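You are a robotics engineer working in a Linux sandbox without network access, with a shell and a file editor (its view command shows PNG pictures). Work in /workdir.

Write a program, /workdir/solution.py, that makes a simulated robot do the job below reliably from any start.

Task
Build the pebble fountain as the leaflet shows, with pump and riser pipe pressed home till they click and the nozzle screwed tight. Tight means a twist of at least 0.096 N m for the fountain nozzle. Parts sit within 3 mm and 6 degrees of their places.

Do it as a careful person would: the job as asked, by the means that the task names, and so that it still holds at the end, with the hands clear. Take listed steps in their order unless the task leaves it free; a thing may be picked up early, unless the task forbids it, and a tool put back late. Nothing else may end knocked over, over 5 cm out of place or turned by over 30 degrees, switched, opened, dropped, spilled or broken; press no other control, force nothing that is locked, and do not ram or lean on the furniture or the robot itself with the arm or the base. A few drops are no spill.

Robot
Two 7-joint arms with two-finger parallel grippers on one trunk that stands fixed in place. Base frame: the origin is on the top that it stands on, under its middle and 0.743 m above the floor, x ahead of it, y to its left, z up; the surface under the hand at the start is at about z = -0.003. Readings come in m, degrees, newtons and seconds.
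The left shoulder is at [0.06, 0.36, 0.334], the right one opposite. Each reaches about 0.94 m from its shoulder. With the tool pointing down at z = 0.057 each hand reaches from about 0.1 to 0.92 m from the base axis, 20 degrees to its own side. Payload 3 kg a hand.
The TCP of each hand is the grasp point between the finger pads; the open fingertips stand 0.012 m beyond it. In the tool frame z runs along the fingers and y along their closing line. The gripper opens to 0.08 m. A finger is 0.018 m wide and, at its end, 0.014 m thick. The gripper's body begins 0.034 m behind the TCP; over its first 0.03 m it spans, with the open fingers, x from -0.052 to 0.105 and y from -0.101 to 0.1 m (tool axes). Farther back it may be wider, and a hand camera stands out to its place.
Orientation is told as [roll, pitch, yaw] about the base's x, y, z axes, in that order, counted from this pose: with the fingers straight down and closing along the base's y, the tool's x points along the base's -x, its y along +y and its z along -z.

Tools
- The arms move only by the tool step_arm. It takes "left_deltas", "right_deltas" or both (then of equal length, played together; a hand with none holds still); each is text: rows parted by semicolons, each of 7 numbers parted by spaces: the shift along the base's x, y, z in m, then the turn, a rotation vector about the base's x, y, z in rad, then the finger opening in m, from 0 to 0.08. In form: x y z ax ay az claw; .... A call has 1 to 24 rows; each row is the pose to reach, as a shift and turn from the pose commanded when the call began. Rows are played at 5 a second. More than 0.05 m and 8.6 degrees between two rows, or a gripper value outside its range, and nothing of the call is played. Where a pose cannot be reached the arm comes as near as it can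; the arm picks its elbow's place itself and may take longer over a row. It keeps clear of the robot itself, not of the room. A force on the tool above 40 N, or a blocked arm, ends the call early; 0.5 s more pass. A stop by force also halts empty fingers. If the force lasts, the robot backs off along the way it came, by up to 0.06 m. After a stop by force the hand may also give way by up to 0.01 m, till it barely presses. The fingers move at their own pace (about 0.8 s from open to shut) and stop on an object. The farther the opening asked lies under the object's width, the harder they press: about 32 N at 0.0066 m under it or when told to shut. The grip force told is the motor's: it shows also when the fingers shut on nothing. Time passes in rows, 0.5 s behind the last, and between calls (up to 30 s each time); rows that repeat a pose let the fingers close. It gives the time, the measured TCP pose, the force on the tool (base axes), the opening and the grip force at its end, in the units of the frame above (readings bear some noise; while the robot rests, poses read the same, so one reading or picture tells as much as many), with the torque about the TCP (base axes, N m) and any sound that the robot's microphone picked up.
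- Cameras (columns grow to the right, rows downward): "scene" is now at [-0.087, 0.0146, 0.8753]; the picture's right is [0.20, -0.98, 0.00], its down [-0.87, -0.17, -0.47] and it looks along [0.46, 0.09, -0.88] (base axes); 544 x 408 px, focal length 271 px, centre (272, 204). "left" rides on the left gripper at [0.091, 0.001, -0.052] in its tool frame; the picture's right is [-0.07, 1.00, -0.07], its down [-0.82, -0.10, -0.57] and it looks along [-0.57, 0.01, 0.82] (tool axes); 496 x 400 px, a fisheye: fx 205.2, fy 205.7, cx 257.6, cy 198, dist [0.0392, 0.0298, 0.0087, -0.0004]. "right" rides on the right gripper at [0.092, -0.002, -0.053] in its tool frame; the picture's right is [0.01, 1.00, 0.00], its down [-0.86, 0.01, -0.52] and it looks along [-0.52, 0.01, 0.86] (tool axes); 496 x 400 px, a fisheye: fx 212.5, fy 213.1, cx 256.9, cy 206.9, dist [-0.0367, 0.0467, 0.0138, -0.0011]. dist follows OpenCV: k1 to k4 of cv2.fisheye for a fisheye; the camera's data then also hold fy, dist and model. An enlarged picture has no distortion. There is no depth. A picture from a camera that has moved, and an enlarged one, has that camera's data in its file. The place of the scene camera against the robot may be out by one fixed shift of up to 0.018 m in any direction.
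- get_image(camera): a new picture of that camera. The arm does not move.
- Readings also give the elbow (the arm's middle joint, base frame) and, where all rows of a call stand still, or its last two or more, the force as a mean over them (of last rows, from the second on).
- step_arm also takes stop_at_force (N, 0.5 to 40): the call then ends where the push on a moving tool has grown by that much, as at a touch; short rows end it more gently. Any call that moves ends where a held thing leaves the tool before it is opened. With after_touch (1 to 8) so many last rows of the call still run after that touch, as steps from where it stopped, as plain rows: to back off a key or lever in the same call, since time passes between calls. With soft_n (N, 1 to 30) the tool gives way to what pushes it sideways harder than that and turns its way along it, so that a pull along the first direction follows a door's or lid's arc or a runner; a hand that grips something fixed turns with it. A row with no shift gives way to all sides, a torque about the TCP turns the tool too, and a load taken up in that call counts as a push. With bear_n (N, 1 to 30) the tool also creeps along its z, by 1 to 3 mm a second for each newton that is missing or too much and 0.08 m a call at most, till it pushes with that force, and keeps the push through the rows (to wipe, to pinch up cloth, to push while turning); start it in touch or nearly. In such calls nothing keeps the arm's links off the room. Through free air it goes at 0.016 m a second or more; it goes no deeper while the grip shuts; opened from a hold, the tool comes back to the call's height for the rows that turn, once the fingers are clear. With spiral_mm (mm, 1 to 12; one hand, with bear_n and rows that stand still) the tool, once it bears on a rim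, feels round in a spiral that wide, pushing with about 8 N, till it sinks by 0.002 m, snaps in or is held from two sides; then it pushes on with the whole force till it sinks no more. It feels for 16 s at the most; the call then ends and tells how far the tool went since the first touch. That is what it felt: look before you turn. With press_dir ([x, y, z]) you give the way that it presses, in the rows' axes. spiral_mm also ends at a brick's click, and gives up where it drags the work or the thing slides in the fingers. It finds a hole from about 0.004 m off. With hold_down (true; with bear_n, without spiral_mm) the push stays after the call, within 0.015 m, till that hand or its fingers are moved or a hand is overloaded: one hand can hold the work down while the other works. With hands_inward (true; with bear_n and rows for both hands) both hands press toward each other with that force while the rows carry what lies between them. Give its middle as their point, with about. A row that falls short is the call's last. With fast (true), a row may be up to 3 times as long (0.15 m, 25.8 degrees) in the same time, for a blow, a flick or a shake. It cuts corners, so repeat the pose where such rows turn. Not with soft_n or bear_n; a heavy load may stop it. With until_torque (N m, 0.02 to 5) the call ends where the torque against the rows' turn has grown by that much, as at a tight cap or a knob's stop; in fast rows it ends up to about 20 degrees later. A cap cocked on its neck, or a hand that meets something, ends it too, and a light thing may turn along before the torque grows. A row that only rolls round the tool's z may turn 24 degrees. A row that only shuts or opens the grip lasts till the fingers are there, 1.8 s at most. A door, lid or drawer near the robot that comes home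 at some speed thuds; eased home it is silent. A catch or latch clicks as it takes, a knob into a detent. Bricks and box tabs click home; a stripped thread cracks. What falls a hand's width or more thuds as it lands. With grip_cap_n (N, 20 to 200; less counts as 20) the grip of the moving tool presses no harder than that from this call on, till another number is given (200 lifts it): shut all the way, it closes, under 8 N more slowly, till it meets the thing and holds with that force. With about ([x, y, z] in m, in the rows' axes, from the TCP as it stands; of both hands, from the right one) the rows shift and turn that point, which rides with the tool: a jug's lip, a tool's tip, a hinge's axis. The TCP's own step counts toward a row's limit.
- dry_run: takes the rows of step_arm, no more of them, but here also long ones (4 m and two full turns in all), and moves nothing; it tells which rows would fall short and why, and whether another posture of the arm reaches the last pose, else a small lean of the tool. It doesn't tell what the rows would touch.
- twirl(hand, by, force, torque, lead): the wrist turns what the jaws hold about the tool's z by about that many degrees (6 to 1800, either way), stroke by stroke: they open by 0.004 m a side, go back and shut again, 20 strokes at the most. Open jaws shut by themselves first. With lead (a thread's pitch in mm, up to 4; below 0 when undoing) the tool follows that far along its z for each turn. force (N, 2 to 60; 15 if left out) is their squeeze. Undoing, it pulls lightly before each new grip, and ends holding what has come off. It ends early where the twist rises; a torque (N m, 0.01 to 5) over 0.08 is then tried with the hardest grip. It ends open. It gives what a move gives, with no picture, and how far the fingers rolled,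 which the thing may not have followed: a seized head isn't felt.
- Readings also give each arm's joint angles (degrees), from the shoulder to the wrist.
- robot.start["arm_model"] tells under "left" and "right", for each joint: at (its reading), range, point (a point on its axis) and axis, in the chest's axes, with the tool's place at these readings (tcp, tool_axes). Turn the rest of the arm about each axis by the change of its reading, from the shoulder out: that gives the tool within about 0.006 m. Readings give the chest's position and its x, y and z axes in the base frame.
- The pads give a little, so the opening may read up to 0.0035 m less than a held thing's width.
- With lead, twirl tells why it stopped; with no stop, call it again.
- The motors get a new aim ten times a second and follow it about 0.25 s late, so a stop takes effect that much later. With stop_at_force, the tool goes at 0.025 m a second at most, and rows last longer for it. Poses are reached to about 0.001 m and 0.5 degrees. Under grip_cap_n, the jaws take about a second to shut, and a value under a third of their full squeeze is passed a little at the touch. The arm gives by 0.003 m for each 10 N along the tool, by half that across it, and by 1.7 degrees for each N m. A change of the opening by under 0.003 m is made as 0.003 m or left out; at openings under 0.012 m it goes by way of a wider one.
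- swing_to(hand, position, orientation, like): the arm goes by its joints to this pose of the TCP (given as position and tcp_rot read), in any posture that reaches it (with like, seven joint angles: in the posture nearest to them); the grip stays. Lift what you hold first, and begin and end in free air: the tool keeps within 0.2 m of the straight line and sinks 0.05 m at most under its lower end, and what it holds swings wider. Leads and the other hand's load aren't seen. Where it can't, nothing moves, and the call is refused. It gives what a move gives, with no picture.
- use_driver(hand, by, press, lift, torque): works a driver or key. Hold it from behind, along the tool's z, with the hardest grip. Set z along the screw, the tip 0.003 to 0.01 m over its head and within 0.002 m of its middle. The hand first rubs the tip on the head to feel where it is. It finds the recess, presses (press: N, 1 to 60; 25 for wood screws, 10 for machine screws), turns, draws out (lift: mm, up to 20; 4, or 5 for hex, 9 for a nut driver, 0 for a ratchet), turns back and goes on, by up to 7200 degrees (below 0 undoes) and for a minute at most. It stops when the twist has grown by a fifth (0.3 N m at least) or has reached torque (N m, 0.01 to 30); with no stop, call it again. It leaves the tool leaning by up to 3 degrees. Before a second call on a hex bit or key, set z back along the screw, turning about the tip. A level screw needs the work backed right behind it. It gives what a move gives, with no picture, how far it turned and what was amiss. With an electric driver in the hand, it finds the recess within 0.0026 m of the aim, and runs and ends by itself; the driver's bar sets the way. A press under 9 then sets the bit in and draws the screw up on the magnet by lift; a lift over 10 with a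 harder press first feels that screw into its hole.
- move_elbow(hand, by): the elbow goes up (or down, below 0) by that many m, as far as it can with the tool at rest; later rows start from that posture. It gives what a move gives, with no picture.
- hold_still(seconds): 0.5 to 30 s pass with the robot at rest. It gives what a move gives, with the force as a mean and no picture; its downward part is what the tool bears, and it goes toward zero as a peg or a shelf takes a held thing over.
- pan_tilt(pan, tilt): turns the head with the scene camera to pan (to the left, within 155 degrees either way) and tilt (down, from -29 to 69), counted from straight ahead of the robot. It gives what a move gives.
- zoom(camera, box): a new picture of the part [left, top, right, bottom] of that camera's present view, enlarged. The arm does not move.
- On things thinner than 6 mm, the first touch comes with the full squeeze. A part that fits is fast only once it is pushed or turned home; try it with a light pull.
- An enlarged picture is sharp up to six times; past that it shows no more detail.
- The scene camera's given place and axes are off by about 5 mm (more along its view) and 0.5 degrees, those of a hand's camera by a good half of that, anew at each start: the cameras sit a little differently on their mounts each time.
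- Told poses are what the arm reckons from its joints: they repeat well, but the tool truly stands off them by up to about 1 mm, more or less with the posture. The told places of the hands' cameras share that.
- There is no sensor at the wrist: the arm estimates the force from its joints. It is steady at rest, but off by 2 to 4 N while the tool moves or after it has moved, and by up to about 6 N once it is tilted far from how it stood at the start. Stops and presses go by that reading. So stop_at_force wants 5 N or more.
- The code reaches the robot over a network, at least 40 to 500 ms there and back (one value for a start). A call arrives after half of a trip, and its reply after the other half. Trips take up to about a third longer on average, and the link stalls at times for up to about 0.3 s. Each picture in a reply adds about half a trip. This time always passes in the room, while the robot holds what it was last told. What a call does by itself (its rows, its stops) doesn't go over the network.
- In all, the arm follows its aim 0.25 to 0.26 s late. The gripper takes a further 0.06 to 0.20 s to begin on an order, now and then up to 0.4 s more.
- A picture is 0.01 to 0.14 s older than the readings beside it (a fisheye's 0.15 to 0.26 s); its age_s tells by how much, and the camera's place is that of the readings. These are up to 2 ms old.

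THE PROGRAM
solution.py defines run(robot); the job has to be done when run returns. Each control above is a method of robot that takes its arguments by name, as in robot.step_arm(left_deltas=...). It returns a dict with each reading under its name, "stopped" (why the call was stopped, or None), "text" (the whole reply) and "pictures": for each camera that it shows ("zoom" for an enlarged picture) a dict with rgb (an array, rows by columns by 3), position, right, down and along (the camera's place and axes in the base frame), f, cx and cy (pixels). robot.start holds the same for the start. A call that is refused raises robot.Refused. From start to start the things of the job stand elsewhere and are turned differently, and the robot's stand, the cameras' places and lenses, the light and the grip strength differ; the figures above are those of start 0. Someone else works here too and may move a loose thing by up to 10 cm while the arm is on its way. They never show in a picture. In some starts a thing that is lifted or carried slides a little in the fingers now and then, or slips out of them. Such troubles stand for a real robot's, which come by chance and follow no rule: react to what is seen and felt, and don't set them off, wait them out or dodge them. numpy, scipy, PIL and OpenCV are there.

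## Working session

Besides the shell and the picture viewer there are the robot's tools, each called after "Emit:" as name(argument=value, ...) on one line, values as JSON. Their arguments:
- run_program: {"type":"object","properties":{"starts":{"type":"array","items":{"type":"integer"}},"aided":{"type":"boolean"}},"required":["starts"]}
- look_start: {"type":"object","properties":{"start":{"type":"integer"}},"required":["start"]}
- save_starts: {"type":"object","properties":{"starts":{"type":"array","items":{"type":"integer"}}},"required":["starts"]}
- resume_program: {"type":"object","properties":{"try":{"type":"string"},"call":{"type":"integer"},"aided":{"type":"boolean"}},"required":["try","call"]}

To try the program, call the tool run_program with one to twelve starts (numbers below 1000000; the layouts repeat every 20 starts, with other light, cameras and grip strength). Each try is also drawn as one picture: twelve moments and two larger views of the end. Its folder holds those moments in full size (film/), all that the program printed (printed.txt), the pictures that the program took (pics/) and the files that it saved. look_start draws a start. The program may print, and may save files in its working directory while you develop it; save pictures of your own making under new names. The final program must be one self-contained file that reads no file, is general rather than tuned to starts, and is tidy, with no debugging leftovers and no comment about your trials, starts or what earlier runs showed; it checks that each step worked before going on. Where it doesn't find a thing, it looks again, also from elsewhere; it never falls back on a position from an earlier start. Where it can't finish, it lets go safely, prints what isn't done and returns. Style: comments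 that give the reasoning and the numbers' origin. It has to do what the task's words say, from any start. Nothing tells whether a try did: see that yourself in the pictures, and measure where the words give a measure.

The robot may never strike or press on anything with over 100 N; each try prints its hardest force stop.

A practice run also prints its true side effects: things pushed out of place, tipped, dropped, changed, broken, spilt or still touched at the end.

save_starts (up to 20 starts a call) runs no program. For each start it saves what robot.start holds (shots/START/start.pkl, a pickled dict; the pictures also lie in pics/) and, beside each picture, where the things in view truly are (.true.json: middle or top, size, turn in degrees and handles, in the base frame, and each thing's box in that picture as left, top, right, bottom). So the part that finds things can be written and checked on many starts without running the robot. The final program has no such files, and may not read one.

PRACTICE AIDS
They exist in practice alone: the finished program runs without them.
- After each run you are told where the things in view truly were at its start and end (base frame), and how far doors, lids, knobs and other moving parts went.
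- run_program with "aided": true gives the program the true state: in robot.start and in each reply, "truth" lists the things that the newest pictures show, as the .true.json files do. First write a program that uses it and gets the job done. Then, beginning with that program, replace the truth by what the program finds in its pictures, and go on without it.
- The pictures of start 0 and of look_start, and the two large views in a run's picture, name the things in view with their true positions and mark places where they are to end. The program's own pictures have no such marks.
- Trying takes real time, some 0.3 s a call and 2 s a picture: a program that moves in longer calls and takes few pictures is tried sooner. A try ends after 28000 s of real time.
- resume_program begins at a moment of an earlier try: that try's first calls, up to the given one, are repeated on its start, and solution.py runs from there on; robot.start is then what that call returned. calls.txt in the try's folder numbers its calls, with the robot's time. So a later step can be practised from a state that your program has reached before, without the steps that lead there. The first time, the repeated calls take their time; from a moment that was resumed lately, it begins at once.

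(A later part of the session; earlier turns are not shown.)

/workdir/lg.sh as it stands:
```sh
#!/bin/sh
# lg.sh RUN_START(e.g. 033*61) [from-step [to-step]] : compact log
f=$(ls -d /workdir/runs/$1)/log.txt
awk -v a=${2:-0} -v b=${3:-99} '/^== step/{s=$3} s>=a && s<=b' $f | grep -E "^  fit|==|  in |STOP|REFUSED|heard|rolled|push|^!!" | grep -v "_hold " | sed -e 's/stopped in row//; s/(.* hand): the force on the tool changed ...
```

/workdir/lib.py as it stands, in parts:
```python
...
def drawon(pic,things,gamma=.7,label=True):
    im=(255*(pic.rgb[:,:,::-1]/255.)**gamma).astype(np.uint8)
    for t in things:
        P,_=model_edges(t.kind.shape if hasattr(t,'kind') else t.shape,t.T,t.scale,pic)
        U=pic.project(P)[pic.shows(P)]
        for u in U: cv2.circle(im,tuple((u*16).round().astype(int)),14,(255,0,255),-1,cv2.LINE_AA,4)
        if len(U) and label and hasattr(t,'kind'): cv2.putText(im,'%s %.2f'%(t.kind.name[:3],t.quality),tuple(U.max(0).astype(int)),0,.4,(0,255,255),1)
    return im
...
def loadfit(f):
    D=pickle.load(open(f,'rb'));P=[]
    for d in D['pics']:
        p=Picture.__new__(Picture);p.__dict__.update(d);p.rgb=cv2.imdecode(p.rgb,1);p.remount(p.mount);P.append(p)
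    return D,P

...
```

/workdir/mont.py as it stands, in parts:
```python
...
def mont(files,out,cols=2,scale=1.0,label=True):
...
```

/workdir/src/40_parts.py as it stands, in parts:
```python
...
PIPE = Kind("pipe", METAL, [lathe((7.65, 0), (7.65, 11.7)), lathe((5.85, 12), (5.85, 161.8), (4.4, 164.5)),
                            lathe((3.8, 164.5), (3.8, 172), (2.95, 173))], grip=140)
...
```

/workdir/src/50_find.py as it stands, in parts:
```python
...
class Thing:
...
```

View /workdir/tmp/a.png

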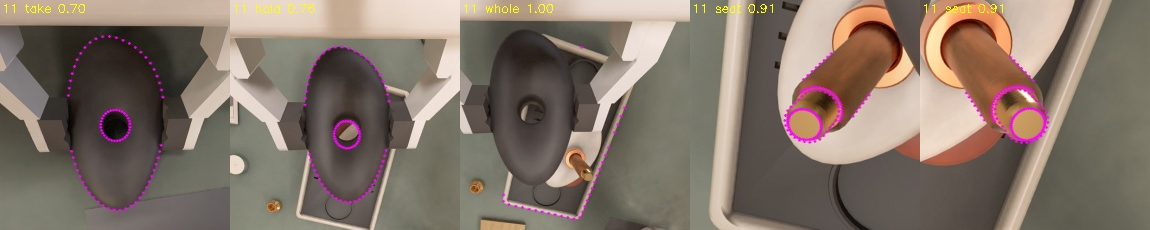

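```bash
cd /workdir && for f in runs/04[3-9]*/log.txt runs/05*/log.txt; do awk -v f=${f:5:12} '/  hold .*slid True/{h=$0; sub(/  hold /,"",h); gsub(/  */," ",h); w=1} /  in .*: left/{if(w){match($0,/left [^ ]* short [^ ]*/); print f,h,"=>",substr($0,RSTART,RLENGTH); w=0}} /^!!/{if(w){print f,h,"=>",$0;w=0}}' $f; done | cut -c1-170
```

```text
043_start77/ grey pebble: sup 0.96 clo 0.67 slid True 0.67 by [ 0.2 0.23 -0.61] [ 0.53 -0.46 0. ] => left 42.5 short 42.7
043_start77/ red pebble: sup 0.89 clo 0.62 slid True 0.62 by [ 2.22 0.38 -5.45] [ 0.58 -2.54 -0.2 ] => left 0.2 short 0.0
043_start77/ yellow pebble: sup 0.89 clo 0.71 slid True 0.71 by [-2.6 0.9 -2.17] [-0.47 -2.04 0.5 ] => left -0.3 short 0.0
043_start77/ cup: sup 0.79 clo 0.61 slid True 0.61 by [ 0.19 -0.35 -4.92] [ 0. 0. -0.] => left 1.8 short 3.0
043_start78/ deck: sup 0.83 clo 0.61 slid True 0.61 by [ 0.63 -0.48 -3.25] [-0.38 -0.25 -0.2 ] => left 47.2 short 46.9
043_start78/ grey pebble: sup 0.94 clo 0.71 slid True 0.71 by [ 0.46 -0.29 -0.04] [ 1.14 -0.55 -0.01] => left 35.9 short 35.1
046_start100 white pebble: sup 0.93 clo 0.62 slid True 0.62 by [-0.12 0.67 -0.97] [ 0.67 -0.63 -0.09] => left 32.4 short 32.4
046_start100 ring: sup 1.00 clo 0.82 slid True 0.82 by [ 0.38 -0.02 -2.55] [ 0. 0. -0.] => left 0.4 short 0.0
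046_start108 black pebble: sup 0.55 clo 0.38 slid True 0.38 by [ 0.38 0.01 -7.84] [-2.37 -2.09 -2.57] => left -0.3 short 0.0
046_start108 yellow pebble: sup 0.87 clo 0.61 slid True 0.61 by [ 0.92 3.37 -2.25] [-0.42 -0.13 0.44] => left -0.0 short 0.0
046_start111 pipe: sup 0.78 clo 0.66 slid True 0.66 by [-0.41 -0.5 -2.1 ] [ 1.45 -0.39 -0. ] => left -0.7 short 0.0
046_start111 white pebble: sup 0.91 clo 0.72 slid True 0.72 by [ 0.3 0.17 -0.06] [ 0.59 -0.29 -0.05] => left 0.8 short 0.0
046_start111 black pebble: sup 0.64 clo 0.50 slid True 0.50 by [-0.51 -0.14 -0.26] [-1.29 -0.14 -0.24] => left 0.1 short 0.0
046_start118 ring: sup 0.87 clo 0.70 slid True 0.70 by [-0.07 0.23 -6.15] [-0. 0. -0.] => left 0.9 short 0.0
046_start118 black pebble: sup 0.67 clo 0.49 slid True 0.49 by [-0.21 -1.23 -4.75] [-2.31 -0.29 0.66] => left 0.6 short 0.0
046_start118 ring: sup 0.79 clo 0.52 slid True 0.52 by [ 1.11 -1.6 -0.92] [ 0. 0. -0.] => left 1.8 short 0.0
046_start118 yellow pebble: sup 0.78 clo 0.53 slid True 0.53 by [-0.27 0.23 0.56] [-1. 0.33 -0.13] => left 0.1 short 0.0
046_start118 cup: sup 0.75 clo 0.50 slid True 0.50 by [-0.05 0.01 -1.77] [-0. 0. -0.] => left -0.3 short 1.1
050_start121 filter: sup 0.98 clo 0.92 slid True 0.92 by [ 0.08 -0.03 -4.77] [ 0. -0. 0.05] => left 1.1 short 0.0
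050_start123 ring: sup 1.00 clo 0.81 slid True 0.81 by [ 0.03 0.53 -2.09] [ 0. -0. 0.] => left -0.3 short 0.0
050_start125 grey pebble: sup 0.87 clo 0.66 slid True 0.66 by [-0.49 0.09 -3.57] [0.56 0.04 0.58] => left 30.9 short 30.1
050_start125 ring: sup 0.99 clo 0.90 slid True 0.90 by [-0.42 -0.11 -8.35] [ 0. 0. -0.] => left 9.8 short 9.6
050_start125 white pebble: sup 0.84 clo 0.64 slid True 0.64 by [-0.15 0.44 -3.34] [-0.35 -0.5 3.47] => left 0.3 short 0.0
050_start125 black pebble: sup 0.83 clo 0.59 slid True 0.59 by [-0.09 -0.4 -0.36] [-0.75 0.25 0.24] => left 2.7 short 1.8
050_start125 cup: sup 0.78 clo 0.46 slid True 0.46 by [-0.12 -0.98 -2.84] [0. 0. 0.] => left 2.9 short 3.0
050_start127 grey pebble: sup 0.81 clo 0.59 slid True 0.59 by [-0.27 -0.1 0.29] [-1.17 0.52 0.05] => left 41.6 short 41.9
050_start127 black pebble: sup 0.81 clo 0.59 slid True 0.59 by [ 0.19 0.33 -0.28] [0.81 0.15 0.6 ] => left 0.6 short 0.0
050_start130 white pebble: sup 0.89 clo 0.60 slid True 0.60 by [-0.19 0.41 -0.65] [ 1.04 -0.44 0.03] => left 29.8 short 29.5
050_start130 yellow pebble: sup 0.82 clo 0.62 slid True 0.62 by [-0.1 1.13 -1.46] [ 1.19 0.58 -0.25] => left 0.7 short 0.0
051_start123 pipe: sup 0.78 clo 0.70 slid True 0.70 by [ -0.55 0.05 -29.25] [0.11 0.07 0. ] => left -0.5 short 0.0
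051_start123 black pebble: sup 0.77 clo 0.53 slid True 0.53 by [ 0.81 -0.81 -3.42] [-1.05 -1.09 0.14] => left 3.5 short 0.0
051_start124 red pebble: sup 1.00 clo 0.78 slid True 0.78 by [-0.11 -0. 0.12] [-0.69 0.69 -0.1 ] => left 10.9 short 10.3
051_start124 yellow pebble: sup 0.73 clo 0.57 slid True 0.57 by [ 0.68 -0.17 -0.23] [ 0.29 -0.98 -0.07] => left -0.5 short 0.0
051_start125 pipe: sup 0.35 clo 0.24 slid True 0.24 by [ 0.15 12.98 3.34] [ 5.7 0.13 -0.08] => left 3.6 short 0.0
051_start130 red pebble: sup 0.82 clo 0.70 slid True 0.70 by [ 0.03 -0.17 0.28] [-1.15 -0.02 -0.01] => left 6.1 short 6.4
051_start130 white pebble: sup 0.88 clo 0.64 slid True 0.64 by [ 0.07 0.58 -0.61] [ 1.02 -0.52 0.05] => left 29.8 short 29.4
051_start130 yellow pebble: sup 0.80 clo 0.62 slid True 0.62 by [ 0.02 0.36 -0.9 ] [1.33 0.01 0.08] => left -0.1 short 0.0
051_start132 white pebble: sup 0.79 clo 0.62 slid True 0.62 by [-0.28 0.15 -0.68] [ 0.88 -0.96 0.14] => left 0.1 short 0.0
051_start132 black pebble: sup 0.76 clo 0.56 slid True 0.56 by [ 0.02 -0.28 -0.84] [-11.85 -2.7 -0.82] => left 34.8 short 0.0
051_start133 red pebble: sup 0.82 clo 0.63 slid True 0.63 by [-0.56 0.06 0.1 ] [ 0.28 0.76 -0.1 ] => left 9.0 short 8.5
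```

```bash
cd /workdir && W=135 ./lg.sh '051*125' 3 3 | grep -v "whole\|REFUSED" | head -90
```

```text
== step 3 pipe call 260 cpu 77 loose 16
029_examine0 0.75/0.51 mv [-0.4 -0.3 -0.1] at [533.4 451.1 -0. ] -0.0 sc 0.966
030_take 0.79/0.61 mv [ 0.1 -0.2 -0.9 0.2 0.7 -0.4] at [533.5 451. -0.8] 0.0 sc 0.962
276 446 swing_to<travel<visit<insert l [477.2 196.7 263.6] F [-4.3, -6.1, -1.6] w 0.0 29.0 STOP stopped (left hand): the held thing lef
!! the pipe slipped out of the fingers
== step 3 pipe call 304 cpu 118 loose 16
 in plan none pipe
!! no pipe can be reached
== step 3 pipe call 340 cpu 168 loose 16
 in plan 35.1 drag left lean 0 [ 0.5 0.23 -0.01] [ 0.53 0.24 -0.01] 1s
031_examine1 0.63/0.39 mv [ 1.3 -1. 0.2 2.2 -0. 1.4] at [504.5 242.1 -14. ] -95.0 sc 0.966
 in plan 17.5 lay right lean 18 [ 0.5 0.24 -0.01] [ 0.2 0.09 -0.01] 2s
032_examine1 0.58/0.42 mv [ 0.8 3. -6.7 2.2 -0.8 -0.8] at [505.3 243.9 -15.9] -95.9 sc 0.966
033_take 0.46/0.33 mv [ 0.2 0.5 0. -0.6 0.1 -0.9 -0. ] at [504.6 243. -9.2] -96.8 sc 0.966
368 609 feel_down<lay_down<fetch r [226.1 82.9 6.2] F [-1.6, 1.0, 3.5] w 0.0101 37.5 STOP 8 
 in plan 12.9 lay right lean 0 [ 0.2 0.09 -0.01] [ 0.2 0.09 -0.01] 2s
034_examine1 0.51/0.36 mv [ 3.4 -0.5 -0.9 1.6 5.6 1.5] at [193.4 91.3 -15.1] 164.6 sc 0.966
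 in plan 9.5 fit right lean 6 [ 0.19 0.09 -0.01] [0.38 0.08 0.03] 1s
035_examine1 0.60/0.40 mv [ 6.3 -2.1 -11.9 -0.2 -6.3 -0.2] at [202. 89.2 -26.2] -15.6 sc 0.966
 in plan 8.3 fit right lean 6 [ 0.2 0.09 -0.01] [0.38 0.08 0.03] 0s
036_examine1 0.59/0.37 mv [ -8.6 2.7 -13. -0.8 5.4 -0.2] at [192.2 91.9 -22.2] -16.0 sc 0.966
 in plan 12.8 lay right lean 5 [ 0.19 0.09 -0.01] [ 0.2 0.09 -0.01] 2s
037_examine1 0.53/0.39 mv [ 2.1 -1.3 -2.6 1.5 5.5 0.5] at [202.7 88.2 -11.8] 164.6 sc 0.966
 in plan 9.3 fit right lean 6 [ 0.2 0.09 -0.01] [0.38 0.08 0.03] 1s
038_examine1 0.49/0.33 mv [ 8.4 -2.8 -12.4 -0.9 -4.8 -0.4] at [202.7 88.9 -26.6] -15.8 sc 0.966
 in plan 8.2 fit right lean 5 [ 0.2 0.09 -0.01] [0.38 0.08 0.03] 0s
039_examine1 0.57/0.38 mv [ -7.4 2. -13.6 1.8 4.8 -0.3] at [191.7 92.2 -22.8] -16.1 sc 0.966
 in plan 12.7 lay right lean 5 [ 0.19 0.09 -0.01] [ 0.2 0.09 -0.01] 2s
040_examine1 0.57/0.40 mv [ 3.2 -1.4 -1.9 1.6 5.4 0.8] at [203.3 88.4 -11.1] 164.7 sc 0.966
 in plan 9.3 fit right lean 6 [ 0.2 0.09 -0.01] [0.38 0.08 0.03] 1s
041_examine1 0.47/0.35 mv [ 6.3 -2.3 -13.7 -0.5 -5. -0.4] at [200.1 89.7 -27.9] -15.7 sc 0.966
 in plan 8.6 fit right lean 5 [ 0.2 0.09 -0.01] [0.38 0.08 0.03] 0s
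042_examine1 0.56/0.39 mv [ -7.7 2.3 -12.9 1.3 4.8 -0.4] at [192.3 92. -22.1] -16.1 sc 0.966
 in plan 12.6 lay right lean 5 [ 0.19 0.09 -0.01] [ 0.2 0.09 -0.01] 2s
043_examine1 0.53/0.40 mv [ 4.5 -1.5 0.7 1.5 4.5 0.7] at [204.1 88. -13.5] 164.6 sc 0.966
!! no hand gets a good hold of the pipe
== step 3 pipe call 457 cpu 228 loose 16
 in plan 14.0 lay right lean 0 [ 0.2 0.09 -0.01] [ 0.42 -0.41 -0.01] 4s
044_examine1 0.50/0.33 mv [-1.4 0.3 -3.8 0.1 1.9 0.5] at [191.2 92.2 -18. ] -16.2 sc 0.966
 in plan 12.7 lay right lean 2 [ 0.19 0.09 -0.01] [ 0.42 -0.41 -0.01] 4s
467 775 take<take<fetch r [191.2 92.7 4.5] F [-0.2, 0.8, 3.3] w 0.0277 0.0 STOP 9 
045_take 0.58/0.37 mv [ 0.9 -0.1 -0.7 0.2 0.3 0.2 -0.1] at [193.3 92.1 -9.9] -15.9 sc 0.965
 in plan 8.5 fit right lean 15 [ 0.42 -0.41 -0.01] [0.38 0.08 0.03] 0s
046_examine1 0.64/0.47 mv [ 1.8 6.4 -7.9 1.9 -0.5 -0.1] at [ 421.1 -408.9 -22.1] -107.4 sc 0.966
 in plan 9.6 fit right lean 2 [ 0.42 -0.41 -0.01] [0.38 0.08 0.03] 0s
047_examine1 0.77/0.50 mv [ 2.6 7.8 -14. 5. -1.8 0.1] at [ 421.3 -408.3 -23.2] -107.3 sc 0.966
 in plan 13.1 lay right lean 5 [ 0.42 -0.41 -0.01] [ 0.42 -0.41 -0.01] 4s
048_examine1 0.67/0.47 mv [ 2.7 8.2 -21.6 7.3 -2.3 0.2] at [ 420.4 -410.9 -25.9] -107.1 sc 0.966
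504 838 take<take<fetch r [ 420. -412.3 5.1] F [-0.5, -0.6, 2.9] w 0.0283 0.1 STOP 14 
049_take 0.67/0.49 mv [-0. -0.1 -0.4 0.4 -0.1 0. -0.1] at [ 420.4 -411.3 -9.7] -107.0 sc 0.965
515 853 feel_down<lay_down<fetch r [ 420. -411. 5.] F [-0.1, -0.2, 2.5] w 0.0101 37.6 STOP 8 
 in plan 8.5 fit right lean 15 [ 0.42 -0.41 -0.01] [0.38 0.08 0.03] 0s
050_examine1 0.63/0.48 mv [ 2.1 7.1 -8.7 2.4 0.2 0.3] at [ 421.3 -406.6 -23. ] -106.8 sc 0.966
 in plan 9.7 fit right lean 2 [ 0.42 -0.41 -0.01] [0.38 0.08 0.03] 0s
051_examine1 0.75/0.54 mv [ 3.5 9.5 -14.9 5.6 -0.6 0.2] at [ 421.2 -406.6 -24.1] -106.6 sc 0.966
 in plan 12.9 lay right lean 6 [ 0.42 -0.41 -0.01] [ 0.42 -0.41 -0.01] 4s
052_examine1 0.66/0.48 mv [ 2.6 6.8 -17. 7.6 -1.5 -0.1] at [ 420.2 -409.4 -26.2] -106.7 sc 0.966
539 894 take<take<fetch r [ 420.8 -411.4 5.6] F [-1.2, 0.3, 1.0] w 0.0286 0.1 STOP 14 
053_take 0.62/0.46 mv [-0.6 -1.3 -0.3 0.4 0. 0.3 0. ] at [ 420.9 -410.1 -9.5] -106.5 sc 0.966
551 911 feel_down<lay_down<fetch r [ 420.7 -411.4 5.4] F [-0.6, 0.5, 2.4] w 0.0101 38.2 STOP 2 
 in plan 8.5 fit right lean 15 [ 0.42 -0.41 -0.01] [0.38 0.08 0.03] 0s
054_examine1 0.64/0.48 mv [ 2.4 6.1 -7.7 1.9 -0.2 -0.2] at [ 421.8 -407.7 -22. ] -107.0 sc 0.966
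 in plan 9.6 fit right lean 2 [ 0.42 -0.41 -0.01] [0.38 0.08 0.03] 0s
055_examine1 0.73/0.55 mv [ 2.4 9.2 -14.6 5.8 0.6 0.3] at [ 421.8 -406.9 -23.9] -106.8 sc 0.966
 in plan 12.9 lay right lean 6 [ 0.42 -0.41 -0.01] [ 0.42 -0.41 -0.01] 4s
056_examine1 0.60/0.44 mv [ 0.8 3.7 -10.9 2.7 -1.4 -0.5] at [ 419. -414. -15.1] -107.2 sc 0.966
 in plan 9.9 fit right lean 3 [ 0.42 -0.41 -0.01] [0.38 0.08 0.03] 0s
057_examine1 0.78/0.54 mv [ 3.8 10.9 -14.8 5.2 -1. 0.4] at [ 422.8 -405.5 -24. ] -106.8 sc 0.966
!! no hand gets a good hold of the pipe
== step 3 pipe call 614 cpu 307 loose 16
 in plan 20.4 lay right lean 20 [ 0.43 -0.37 -0.01] [ 0.19 -0.01 -0.01] 4s
058_examine1 0.49/0.36 mv [-1.2 -2.1 3. 4.9 -1.5 0.7] at [ 431.6 -370.2 -1.2] 73.6 sc 0.966
 in plan 14.4 lay right lean 15 [ 0.43 -0.37 -0. ] [ 0.2 0.09 -0.01] 1s
059_examine1 0.48/0.30 mv [ -1.3 -2.6 -10.4 -5.1 1.6 2.2] at [ 432.7 -371.6 -16.6] -106.1 sc 0.966
 in plan 17.3 lay right lean 5 [ 0.43 -0.37 -0.01] [ 0.2 0.09 -0.01] 1s
060_examine1 0.51/0.43 mv [ -1.2 -1. -13.7 0.6 -0.8 -1. ] at [ 428. -384.6 -27.9] 72.9 sc 0.966
 in plan none pipe
061_examine0 0.81/0.74 mv [ 0.1 0.5 -1.1] at [526.5 181.8 -10.3] 0.0 sc 0.966
062_take 0.98/0.89 mv [ 0.2 -0.1 -0.5 -0.1] at [526.7 181.7 -9.7] 0.0 sc 0.964
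652 1077 feel_down<lay_down<make_room l [190.5 -13.2 7.7] F [-2.6, 0.4, 1.0] w 0.0196 38.2 STOP 8 
 in plan none pipe
!! no pipe can be reached
== step 3 pipe call 693 cpu 357 loose 16
 in plan 7.6 fit left lean 15 [ 0.43 -0.37 -0.01] [0.38 0.08 0.03] 0s
063_examine1 0.45/0.29 mv [ -2.5 -7.7 -10.6 -0.2 -0.5 -0.6] at [ 429.7 -374.6 -19.8] 73.7 sc 0.966
 in plan 6.5 fit left lean 15 [ 0.43 -0.37 -0.01] [0.38 0.08 0.03] 0s
064_take 0.53/0.35 mv [-0.8 -1.2 -0.4 0.2 -0.2 0.4 -0.1] at [ 428.5 -377. -9.7] 74.1 sc 0.965
067_seat 0.74/0.51 mv [-0. 0.3 -0.9] at [383. 85.1 -0.1] -106.9 sc 0.966
724 1194 feel_down<insert l [383.1 77.6 179.1] F [-2.5, 0.3, 0.7] w 0.0101 38.2 STOP 9 
 in pipe: left 3.6 short 0.0 depth 9.7 off [-1.22 0.31 -0.87] -0.00 err [-0.24 0.35] [-0.14 0.05 -0.1 ]
```

```bash
cd /workdir && sed -n 1,54p src/40_parts.py && sed -n 75,176p src/30_fit.py && cat > tmp/v.py <<'EOF'
exec(open('lib.py').read())
ims=[]
for n in (31,34,35,36,48,63):
    D,P=loadfit(glob.glob('runs/051_start125/f03_%03d_*.pkl'%n)[0]);p=P[0]
    im=drawon(p,[Thing(PIPE.sides[0],D['T'],D['scale'])],label=False)
    ims.append(im[::-1,::-1])
mont(ims,'tmp/a.png',3,.85)
EOF
./py tmp/v.py
```

```text
# ---------------------------------------------------------------- the kit

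class Kind:
    """A sort of part, in mm, with its origin in the middle of its underside.

    solids: convex clouds, the main body first;
    rims: further edges that show from afar; details: those that show instead from close by;
    period: the turn (degrees) after which it looks the same, 0 if it is round;
    grip: the height of the fingertips on it; grip_period: the turn between ways to close them on it;
    leans: how the hand may lean to fit it; drop: how far it may slide into its seat by itself.
    """

    def __init__(self, name, colour, solids, rims=(), details=(), period=0, grip=1.6, grip_period=1, leans=(0,),
                 drop=0):
        self.name, self.colour, self.solids = name, np.array(colour).T, solids
        self.period, self.grip, self.grip_period, self.leans, self.drop = period, grip, grip_period, leans, drop
        outlines = [outline(solids[0])] + [outline(solid, 96 // max(3, len(solids))) for solid in solids[1:]]
        self.rough, self.shape = [*outlines, *rims], [*outlines, *(details or rims)]
        self.height = max(solid[:, 2].max() for solid in solids)
        self.radius = np.hypot(*solids[0].T[:2]).max()
        self.whole, self.lie, self.sides, self.tipped, self.grip_shifts = self, np.eye(4), [], False, [0]

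    def can_tip(self, *turns):
        """Add the ways in which it can lie on its side after a fall, each as a sort of its own."""
        for yaw in turns:
            R = turn([0, 1, 0], 90) @ turn(UP, yaw)
            solids = sorted((solid @ R.T for solid in self.solids), key=lambda solid: -np.ptp(solid, axis=0).prod())
            shift = -np.array([solids[0][:, 0].mean(), 0, solids[0][:, 2].min()])
            side = Kind(self.name, self.colour.T, [solid + shift for solid in solids], grip_period=90,
                        period=360 if len(solids) > 1 else 180, grip=max(1.6, np.ptp(solids[0][:, 2]) / 2 - 9))
            side.whole, side.lie, side.tipped = self, pose(shift, R), True
            side.grip_shifts = [along for along in range(-60, 61, 30) if abs(along) < side.radius - 10] or [0]
            self.sides.append(side)

    def coloured(self, tints):
        return np.all((tints > self.colour[0]) & (tints < self.colour[1]), -1)


def pebble(name, colour, half_length, half_width, height, waves):
    """A blunt ellipsoid with a hole; `waves` are the 3rd and 4th harmonics (percent) of its outline."""
    a = np.arange(48) * 2 * np.pi / 48
    uneven = 1 + np.dot(waves, [np.cos(3 * a), np.sin(3 * a), np.cos(4 * a), np.sin(4 * a)]) / 100
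    loop = circle(1, 0) * [half_length, half_width, 0] * uneven[:, None]
    cloud = np.concatenate([loop * (1 - v**4) ** 0.2 + UP * height * (1 + v) / 2
                            for v in np.sin(np.linspace(-1.45, 1.45, 13))])
    return Kind(name + " pebble", colour, [cloud], [rim(circle(6.45, height - 0.3))], period=360,
                grip_period=180, **THREADED)


# Colours are ranges of a part's tones (see `tones`) less the mat's, which takes out the light.
ANY = (-9, 9)
PALE, STONE, DARK = ([(-0.35, 0.15), (-0.35, 0.2), lightness] for lightness in ((0, 9), (-0.5, 0.65), (-9, 0.1)))
    """The edges of the dark pads and their white backs, in the tool's frame, as the hand's camera sees them."""
    edges = np.array([[[8.75, 9.2, 8.8], [8.75, 9.3, -5.3]], [[8.75, 13.8, 9.3], [8.75, 14.15, -5.4]],
                      [[8.75, 8, -5.5], [-8.75, 8.3, -5.2]], [[-8.75, 8.3, -5.2], [-8.75, 0, -5.2]],
                      [[-8.75, 0, -5.2], [-8.75, 0, 1.4]], [[6.7, 0, 11.4], [6.7, 13, 11.4]]]) + [0, 500 * opening, 0]
    return [line(*edge * [1, side, 1]) for edge in edges for side in (1, -1)]


def model_edges(shape, T, scale, picture):
    """Points and directions, in the base frame, of a shape (a list of edges in mm) at pose T."""
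    size = scale / 1000
    found = [edges(apply(inverse(T), picture.eye) / size) for edges in shape]
    points, directions = (np.concatenate(x) for x in zip(*found))
    return apply(T, points * size), directions @ T[:3, :3].T


def edge_pixels(picture, points, directions):
    pixels = picture.project(points)
    tangents = unit(picture.project(points + 1e-4 * directions) - pixels)
    return pixels, tangents[..., ::-1] * [1, -1]


def pixels_per_mm(picture, point):
    view = unit(point - picture.eye)
    across = np.cross(view, picture.T[:3, :2].T)
    steps = picture.project(point + 0.001 * unit(across)) - picture.project(point)
    return np.linalg.norm(steps, axis=1).mean()


def seek_edges(picture, image, pixels, normals, reach):
    """Along each normal, the offset (px) and contrast of the best edge within about `reach` px."""
    steps = np.arange(-int(2 * reach) - 2, int(2 * reach) + 3.0)
    line = pixels[:, None] + steps[:, None] * normals[:, None]
    tangents = (normals[:, ::-1] * [1, -1])[:, None]
    profile = sum(picture.sample(line + k * tangents, image) for k in (-2, 0, 2)) / 3
    slope = np.linalg.norm((profile[:, 2:] - profile[:, :-2]) @ OPPONENT.T, axis=2)
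    before, here, after = slope[:, :-2], slope[:, 1:-1], slope[:, 2:]
    steps = steps[2:-2]
    worth = here * (here >= before) * (here >= after) / (profile[:, 2:-2].mean(2) + DARK_LEVEL)
    pick = np.arange(len(pixels)), np.argmax(np.sqrt(worth) * np.exp(-0.5 * (steps / reach) ** 2), 1)
    bend = np.maximum(2 * here[pick] - before[pick] - after[pick], 1e-6)
    return steps[pick[1]] + np.clip((after[pick] - before[pick]) / (2 * bend), -1, 1), worth[pick]


def nudged(T, by):
    """T shifted by by[:3] (mm) and turned about its own origin by by[3:6] (degrees)."""
    return pose(T[:3, 3] + by[:3] / 1000, from_rotvec(np.radians(by[3:6])) @ T[:3, :3])


def doubt(across=0.0, height=0.0, tilt=0.0, yaw=0.0, size=0.0, mount=(0.0, 0.0, 0.0)):
    """How far a first guess may be out, in mm, degrees and percent; for the mount: shift, aim and roll."""
    return np.r_[across, across, height, tilt, tilt, yaw, size, np.repeat(mount, (3, 2, 1))] + 1e-5


class Fit:
    """A shape laid onto the edges in some pictures, by robust least squares.

    `reach` (mm) is how far from the first guess edges are sought; it narrows round by round.
    `support` is the share of the shape's visible edges that the pictures then bear out.
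    """

    def __init__(self, shape, pictures, T, scale, sigma, reach=3.0):
        self.shape, self.pictures = shape, pictures
        images = [picture.smooth() for picture in pictures]
        mounts = [picture.mount for picture in pictures]
        x = np.zeros(len(sigma))
        reaches = np.r_[reach, np.geomspace(reach, 0.3, 2 + int(2.5 * np.log(reach / 0.3))), 0.3]
        for k, reach in enumerate(np.r_[reaches, 0.3]):
            self.T, self.scale = nudged(T, x), scale * (1 + x[6] / 100)
            for picture, mount in zip(pictures, mounts):
                picture.remount(nudged(mount, x[7:]))
            parts = [self.equations(*pair, reach) for pair in zip(pictures, images)]
            J, miss, contrast = (np.concatenate(column) for column in zip(*parts))
            if k == len(reaches):
                break
            step = np.zeros(len(x))
            for spread in (4.0, 2.0, 1.0, 1.0):
                weight = (contrast / (contrast + 0.05)) ** 2 / (spread + (miss - J @ step) ** 2)
                normal = J.T @ (weight[:, None] * J) + np.diag(sigma ** -2.0)
                step = np.linalg.solve(normal, J.T @ (weight * miss) - x / sigma**2)
            x += step
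        self.moved = x
        self.seen = len(miss) / sum(len(model_edges(shape, self.T, 1, picture)[0]) for picture in pictures)
        self.support = np.sum((contrast > 0.03) & (abs(miss) < 2.5)) / max(len(miss), 20)
        self.closeness = np.sum((contrast > 0.03) / (1 + miss**2)) / max(len(miss), 20)

    def equations(self, picture, image, reach):
        """For each edge point: how the unknowns move it, how far off it lies, and its contrast."""
        points, directions = model_edges(self.shape, self.T, self.scale, picture)
        pixels, normals = edge_pixels(picture, points, directions)
        seen = picture.shows(points)
        if not seen.any():
            return np.zeros((0, 13)), np.zeros(0), np.zeros(0)
        points, pixels, normals = points[seen], pixels[seen], normals[seen]
        reach = max(1.5, reach * pixels_per_mm(picture, points.mean(0)))
        miss, contrast = seek_edges(picture, image, pixels, normals, reach)
        moved = picture.project(points[:, None] + 1e-4 * np.eye(3)) - pixels[:, None]
        slope = 10 * np.sum(moved * normals[:, None], 2)  # px for each mm of shift
        arm, ray = (1000 * (points - T[:3, 3]) for T in (self.T, picture.carrier))
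        axes = picture.carrier[:3, :3]
        J = np.c_[slope, np.radians(np.cross(arm, slope)), np.sum(arm * slope, 1) / 100,
                  -slope @ axes, -np.radians(np.cross(ray, slope)) @ axes]
        return J / (0.3 * reach), miss / (0.3 * reach), contrast
```

View /workdir/tmp/a.png

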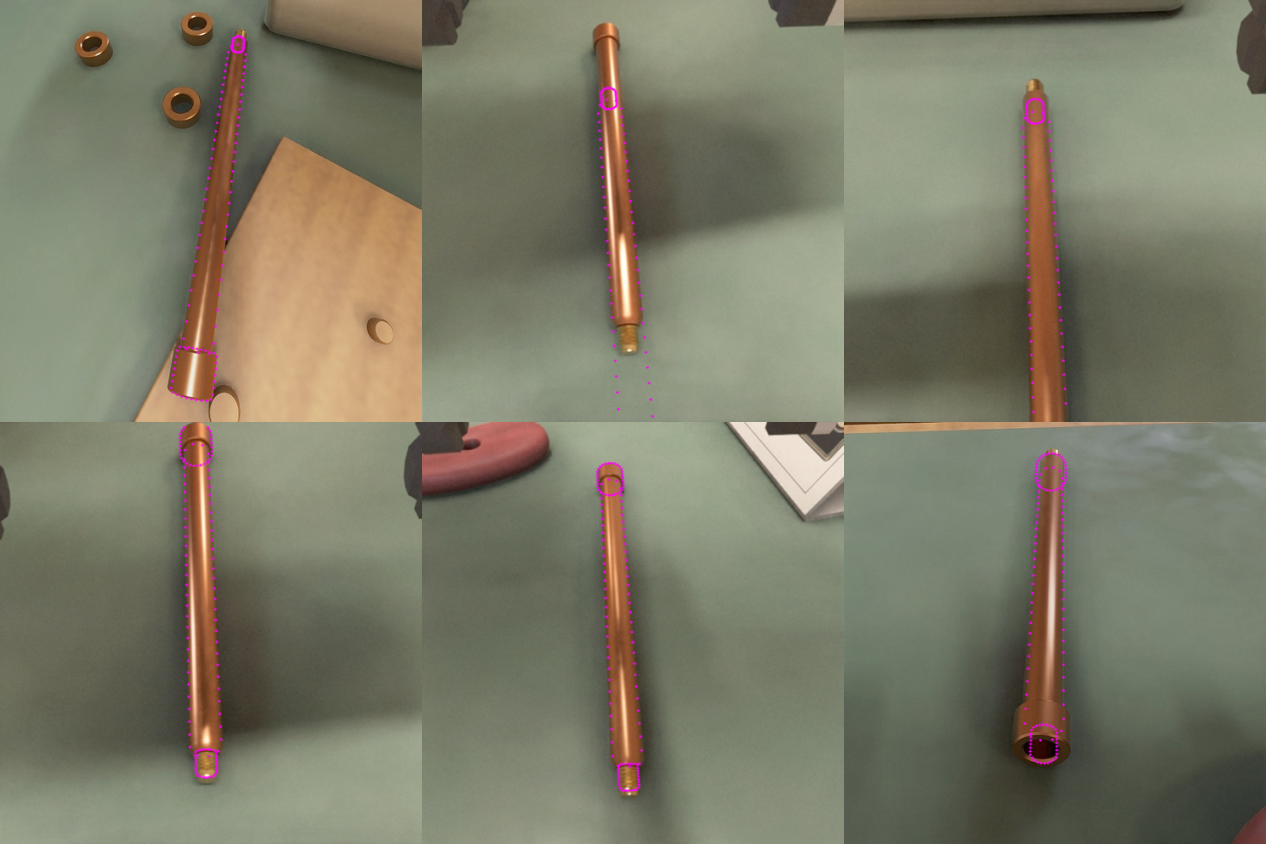

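```bash
cd /workdir && sed -n 1,70p src/30_fit.py | grep -v "^$" && grep -n "def match_near" -A48 src/50_find.py
```

```text
# ---------------------------------------------------------------- edge models
def circle(radius, z, n=48, x=0.0, squash=1.0):
    a = np.arange(n) * 2 * np.pi / n
    return np.c_[x + radius * np.cos(a), squash * radius * np.sin(a), np.full(n, float(z))]
def rectangle(hx, hy, z, x=0.0):
    return np.array([[x + hx, hy, z], [x - hx, hy, z], [x - hx, -hy, z], [x + hx, -hy, z]], float)
def lathe(*profile):
    return np.concatenate([circle(r, z) for r, z in profile])
def slab(hx, hy, low, high, x=0.0, y=0.0):
    return np.r_[rectangle(hx, hy, low, x), rectangle(hx, hy, high, x)] + [0, y, 0]
def rounded_box(hx, hy, low, high, corner, fillet):
    arc = [(corner - fillet * (1 - np.cos(a)), fillet * (1 - np.sin(a))) for a in np.radians([0, 30, 60, 90])]
    post = np.concatenate([circle(r, z, 12) for r, drop in arc for z in (low + drop, high - drop)])
    return (rectangle(hx - corner, hy - corner, 0)[:, None] + post).reshape(-1, 3)
def along_loop(corners, n, view=np.zeros(3)):
    """n points on a closed polygon, evenly spaced as seen along `view`, with its directions there."""
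    sides = np.roll(corners, -1, 0) - corners
    lengths = np.linalg.norm(sides - np.outer(sides @ view, view), axis=1)
    ends = np.cumsum(lengths)
    at = (np.arange(n) + 0.5) * ends[-1] / n
    i = np.searchsorted(ends, at)
    return corners[i] + sides[i] * (1 - (ends[i] - at) / lengths[i])[:, None], unit(sides[i])
def outline(cloud, n=64):
    """The silhouette of a convex cloud, as a function of the eye's place."""
    middle = cloud.mean(0)
    def edges(eye):
        view = unit(middle - eye)
        c = (cloud - eye) @ np.c_[np.linalg.svd(view[None])[2][1:].T, view]
        hull = cv2.convexHull(np.float32(1000 * c[:, :2] / c[:, 2:]), returnPoints=False)
        return along_loop(cloud[hull[:, 0]], n, view)
    return edges
def rim(corners, n=32, side=0):
    """A level edge: all of it, or only where its outside (1) or inside (-1) faces the eye."""
    points, directions = along_loop(corners, n)
    def edges(eye):
        keep = side * np.sum(np.cross(directions, UP) * (eye - points), 1) >= 0
        return points[keep], directions[keep]
    return edges
def only(edges, test):
    """The edges at those points x, y, z that pass the test."""
    def some(eye):
        points, directions = edges(eye)
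        return points[test(*points.T)], directions[test(*points.T)]
    return some
def line(a, b):
    """A straight edge, less its corners."""
    points = np.linspace(a, b, int(np.linalg.norm(b - a)))[1:-1]
118:def match_near(shape, thing, picture, far, turned=0):
119-    """The best pose for a shape within `far` mm and `turned` degrees of where a thing is thought to be."""
120-    steps = np.linspace(-far, far, 21) / 1000
121-    places = thing.place + np.stack(np.meshgrid(steps, steps, [0]), -1).reshape(-1, 3)
122-    step, yaws = far / 10, yaw_of(thing.T) + np.arange(-turned, turned + 1, 2)
123-    size = pixels_per_mm(picture, model_edges(shape, thing.T, thing.scale, picture)[0].mean(0))
124-    image = edge_image(picture, np.zeros(picture.rgb.shape[:2]), 0.4 * step * size)
125-    return best_match(shape, thing.scale, places, yaws, step, picture, image)[1]
126-
127-
128-class Search:
129-    """Looks for parts that stand at height z in one picture; `bare` marks the empty ground in it."""
130-
131-    def __init__(self, picture, bare, z, within=None):
132-        self.picture, self.bare, self.z = picture, bare, z
133-        coarse = map_cells(5 * COARSE, z)
134-        if within is None:
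135-            within = coarse[picture.holds(picture.project(coarse), 0)]
136-        low, high = within.min(0) - 0.05, within.max(0) + 0.05
137-        self.cells = np.stack(np.meshgrid(*(np.arange(low[k], high[k], FINE) for k in (0, 1)), [z],
138-                                          indexing="ij"), -1)[:, :, 0]
139-        # Ground that shows through a part's hole (13 mm) does not count as ground.
140-        ground = cv2.medianBlur(np.uint8(picture.marked(self.cells, bare)), 3)
141-        self.ground = cv2.morphologyEx(ground, cv2.MORPH_OPEN, disc(0.007 / FINE))
142-        self.tints = picture.sample(picture.project(self.cells), picture.tints)
143-        self.inland = 1000 * FINE * cv2.distanceTransform(1 - self.ground, cv2.DIST_L2, 5).clip(0, 999)
144-
145-    def patches(self, kind, step):
146-        """Groups of places where an island in the ground is about as wide as the part."""
147-        body = kind.solids[0]
148-        half_width, height = np.ptp(body[:, :2], axis=0).min() / 2, body[:, 2].max()
149-        around = 2 * int((min(kind.radius, 3 * half_width) + 0.3 * height + 15) / 1000 / FINE) + 1
150-        # A straight shore leaves this share of ground in the window; an island leaves more.
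151-        shore = 0.5 - self.inland / (1000 * FINE * around)
152-        fits = cv2.blur(np.float32(self.ground), (around, around)) > shore + 0.05
153-        fits &= (self.inland > 0.75 * half_width) & (self.inland < 1.15 * half_width + 0.5 * height + 3)
154-        fits &= cv2.blur(np.float32(kind.coloured(self.tints)), (int(half_width / 500 / FINE),) * 2) > 0.3
155-        every = max(1, round(step / 1000 / FINE))
156-        labels, count = ndimage.label(fits[::every, ::every], np.ones((3, 3)))
157-        eye = self.picture.eye
158-        for label, window in enumerate(ndimage.find_objects(labels), 1):
159-            places = self.cells[::every, ::every][window][labels[window] == label]
160-            yield places + (eye - places) * [1, 1, 0] * height / 2000 / (eye[2] - self.z)
161-
162-    def standing_free(self, thing):
163-        """The share of a thing's silhouette that is not ground and has ground just outside it."""
164-        picture = self.picture
165-        inside = picture.silhouette(thing.solids())
166-        if not inside.any():
```

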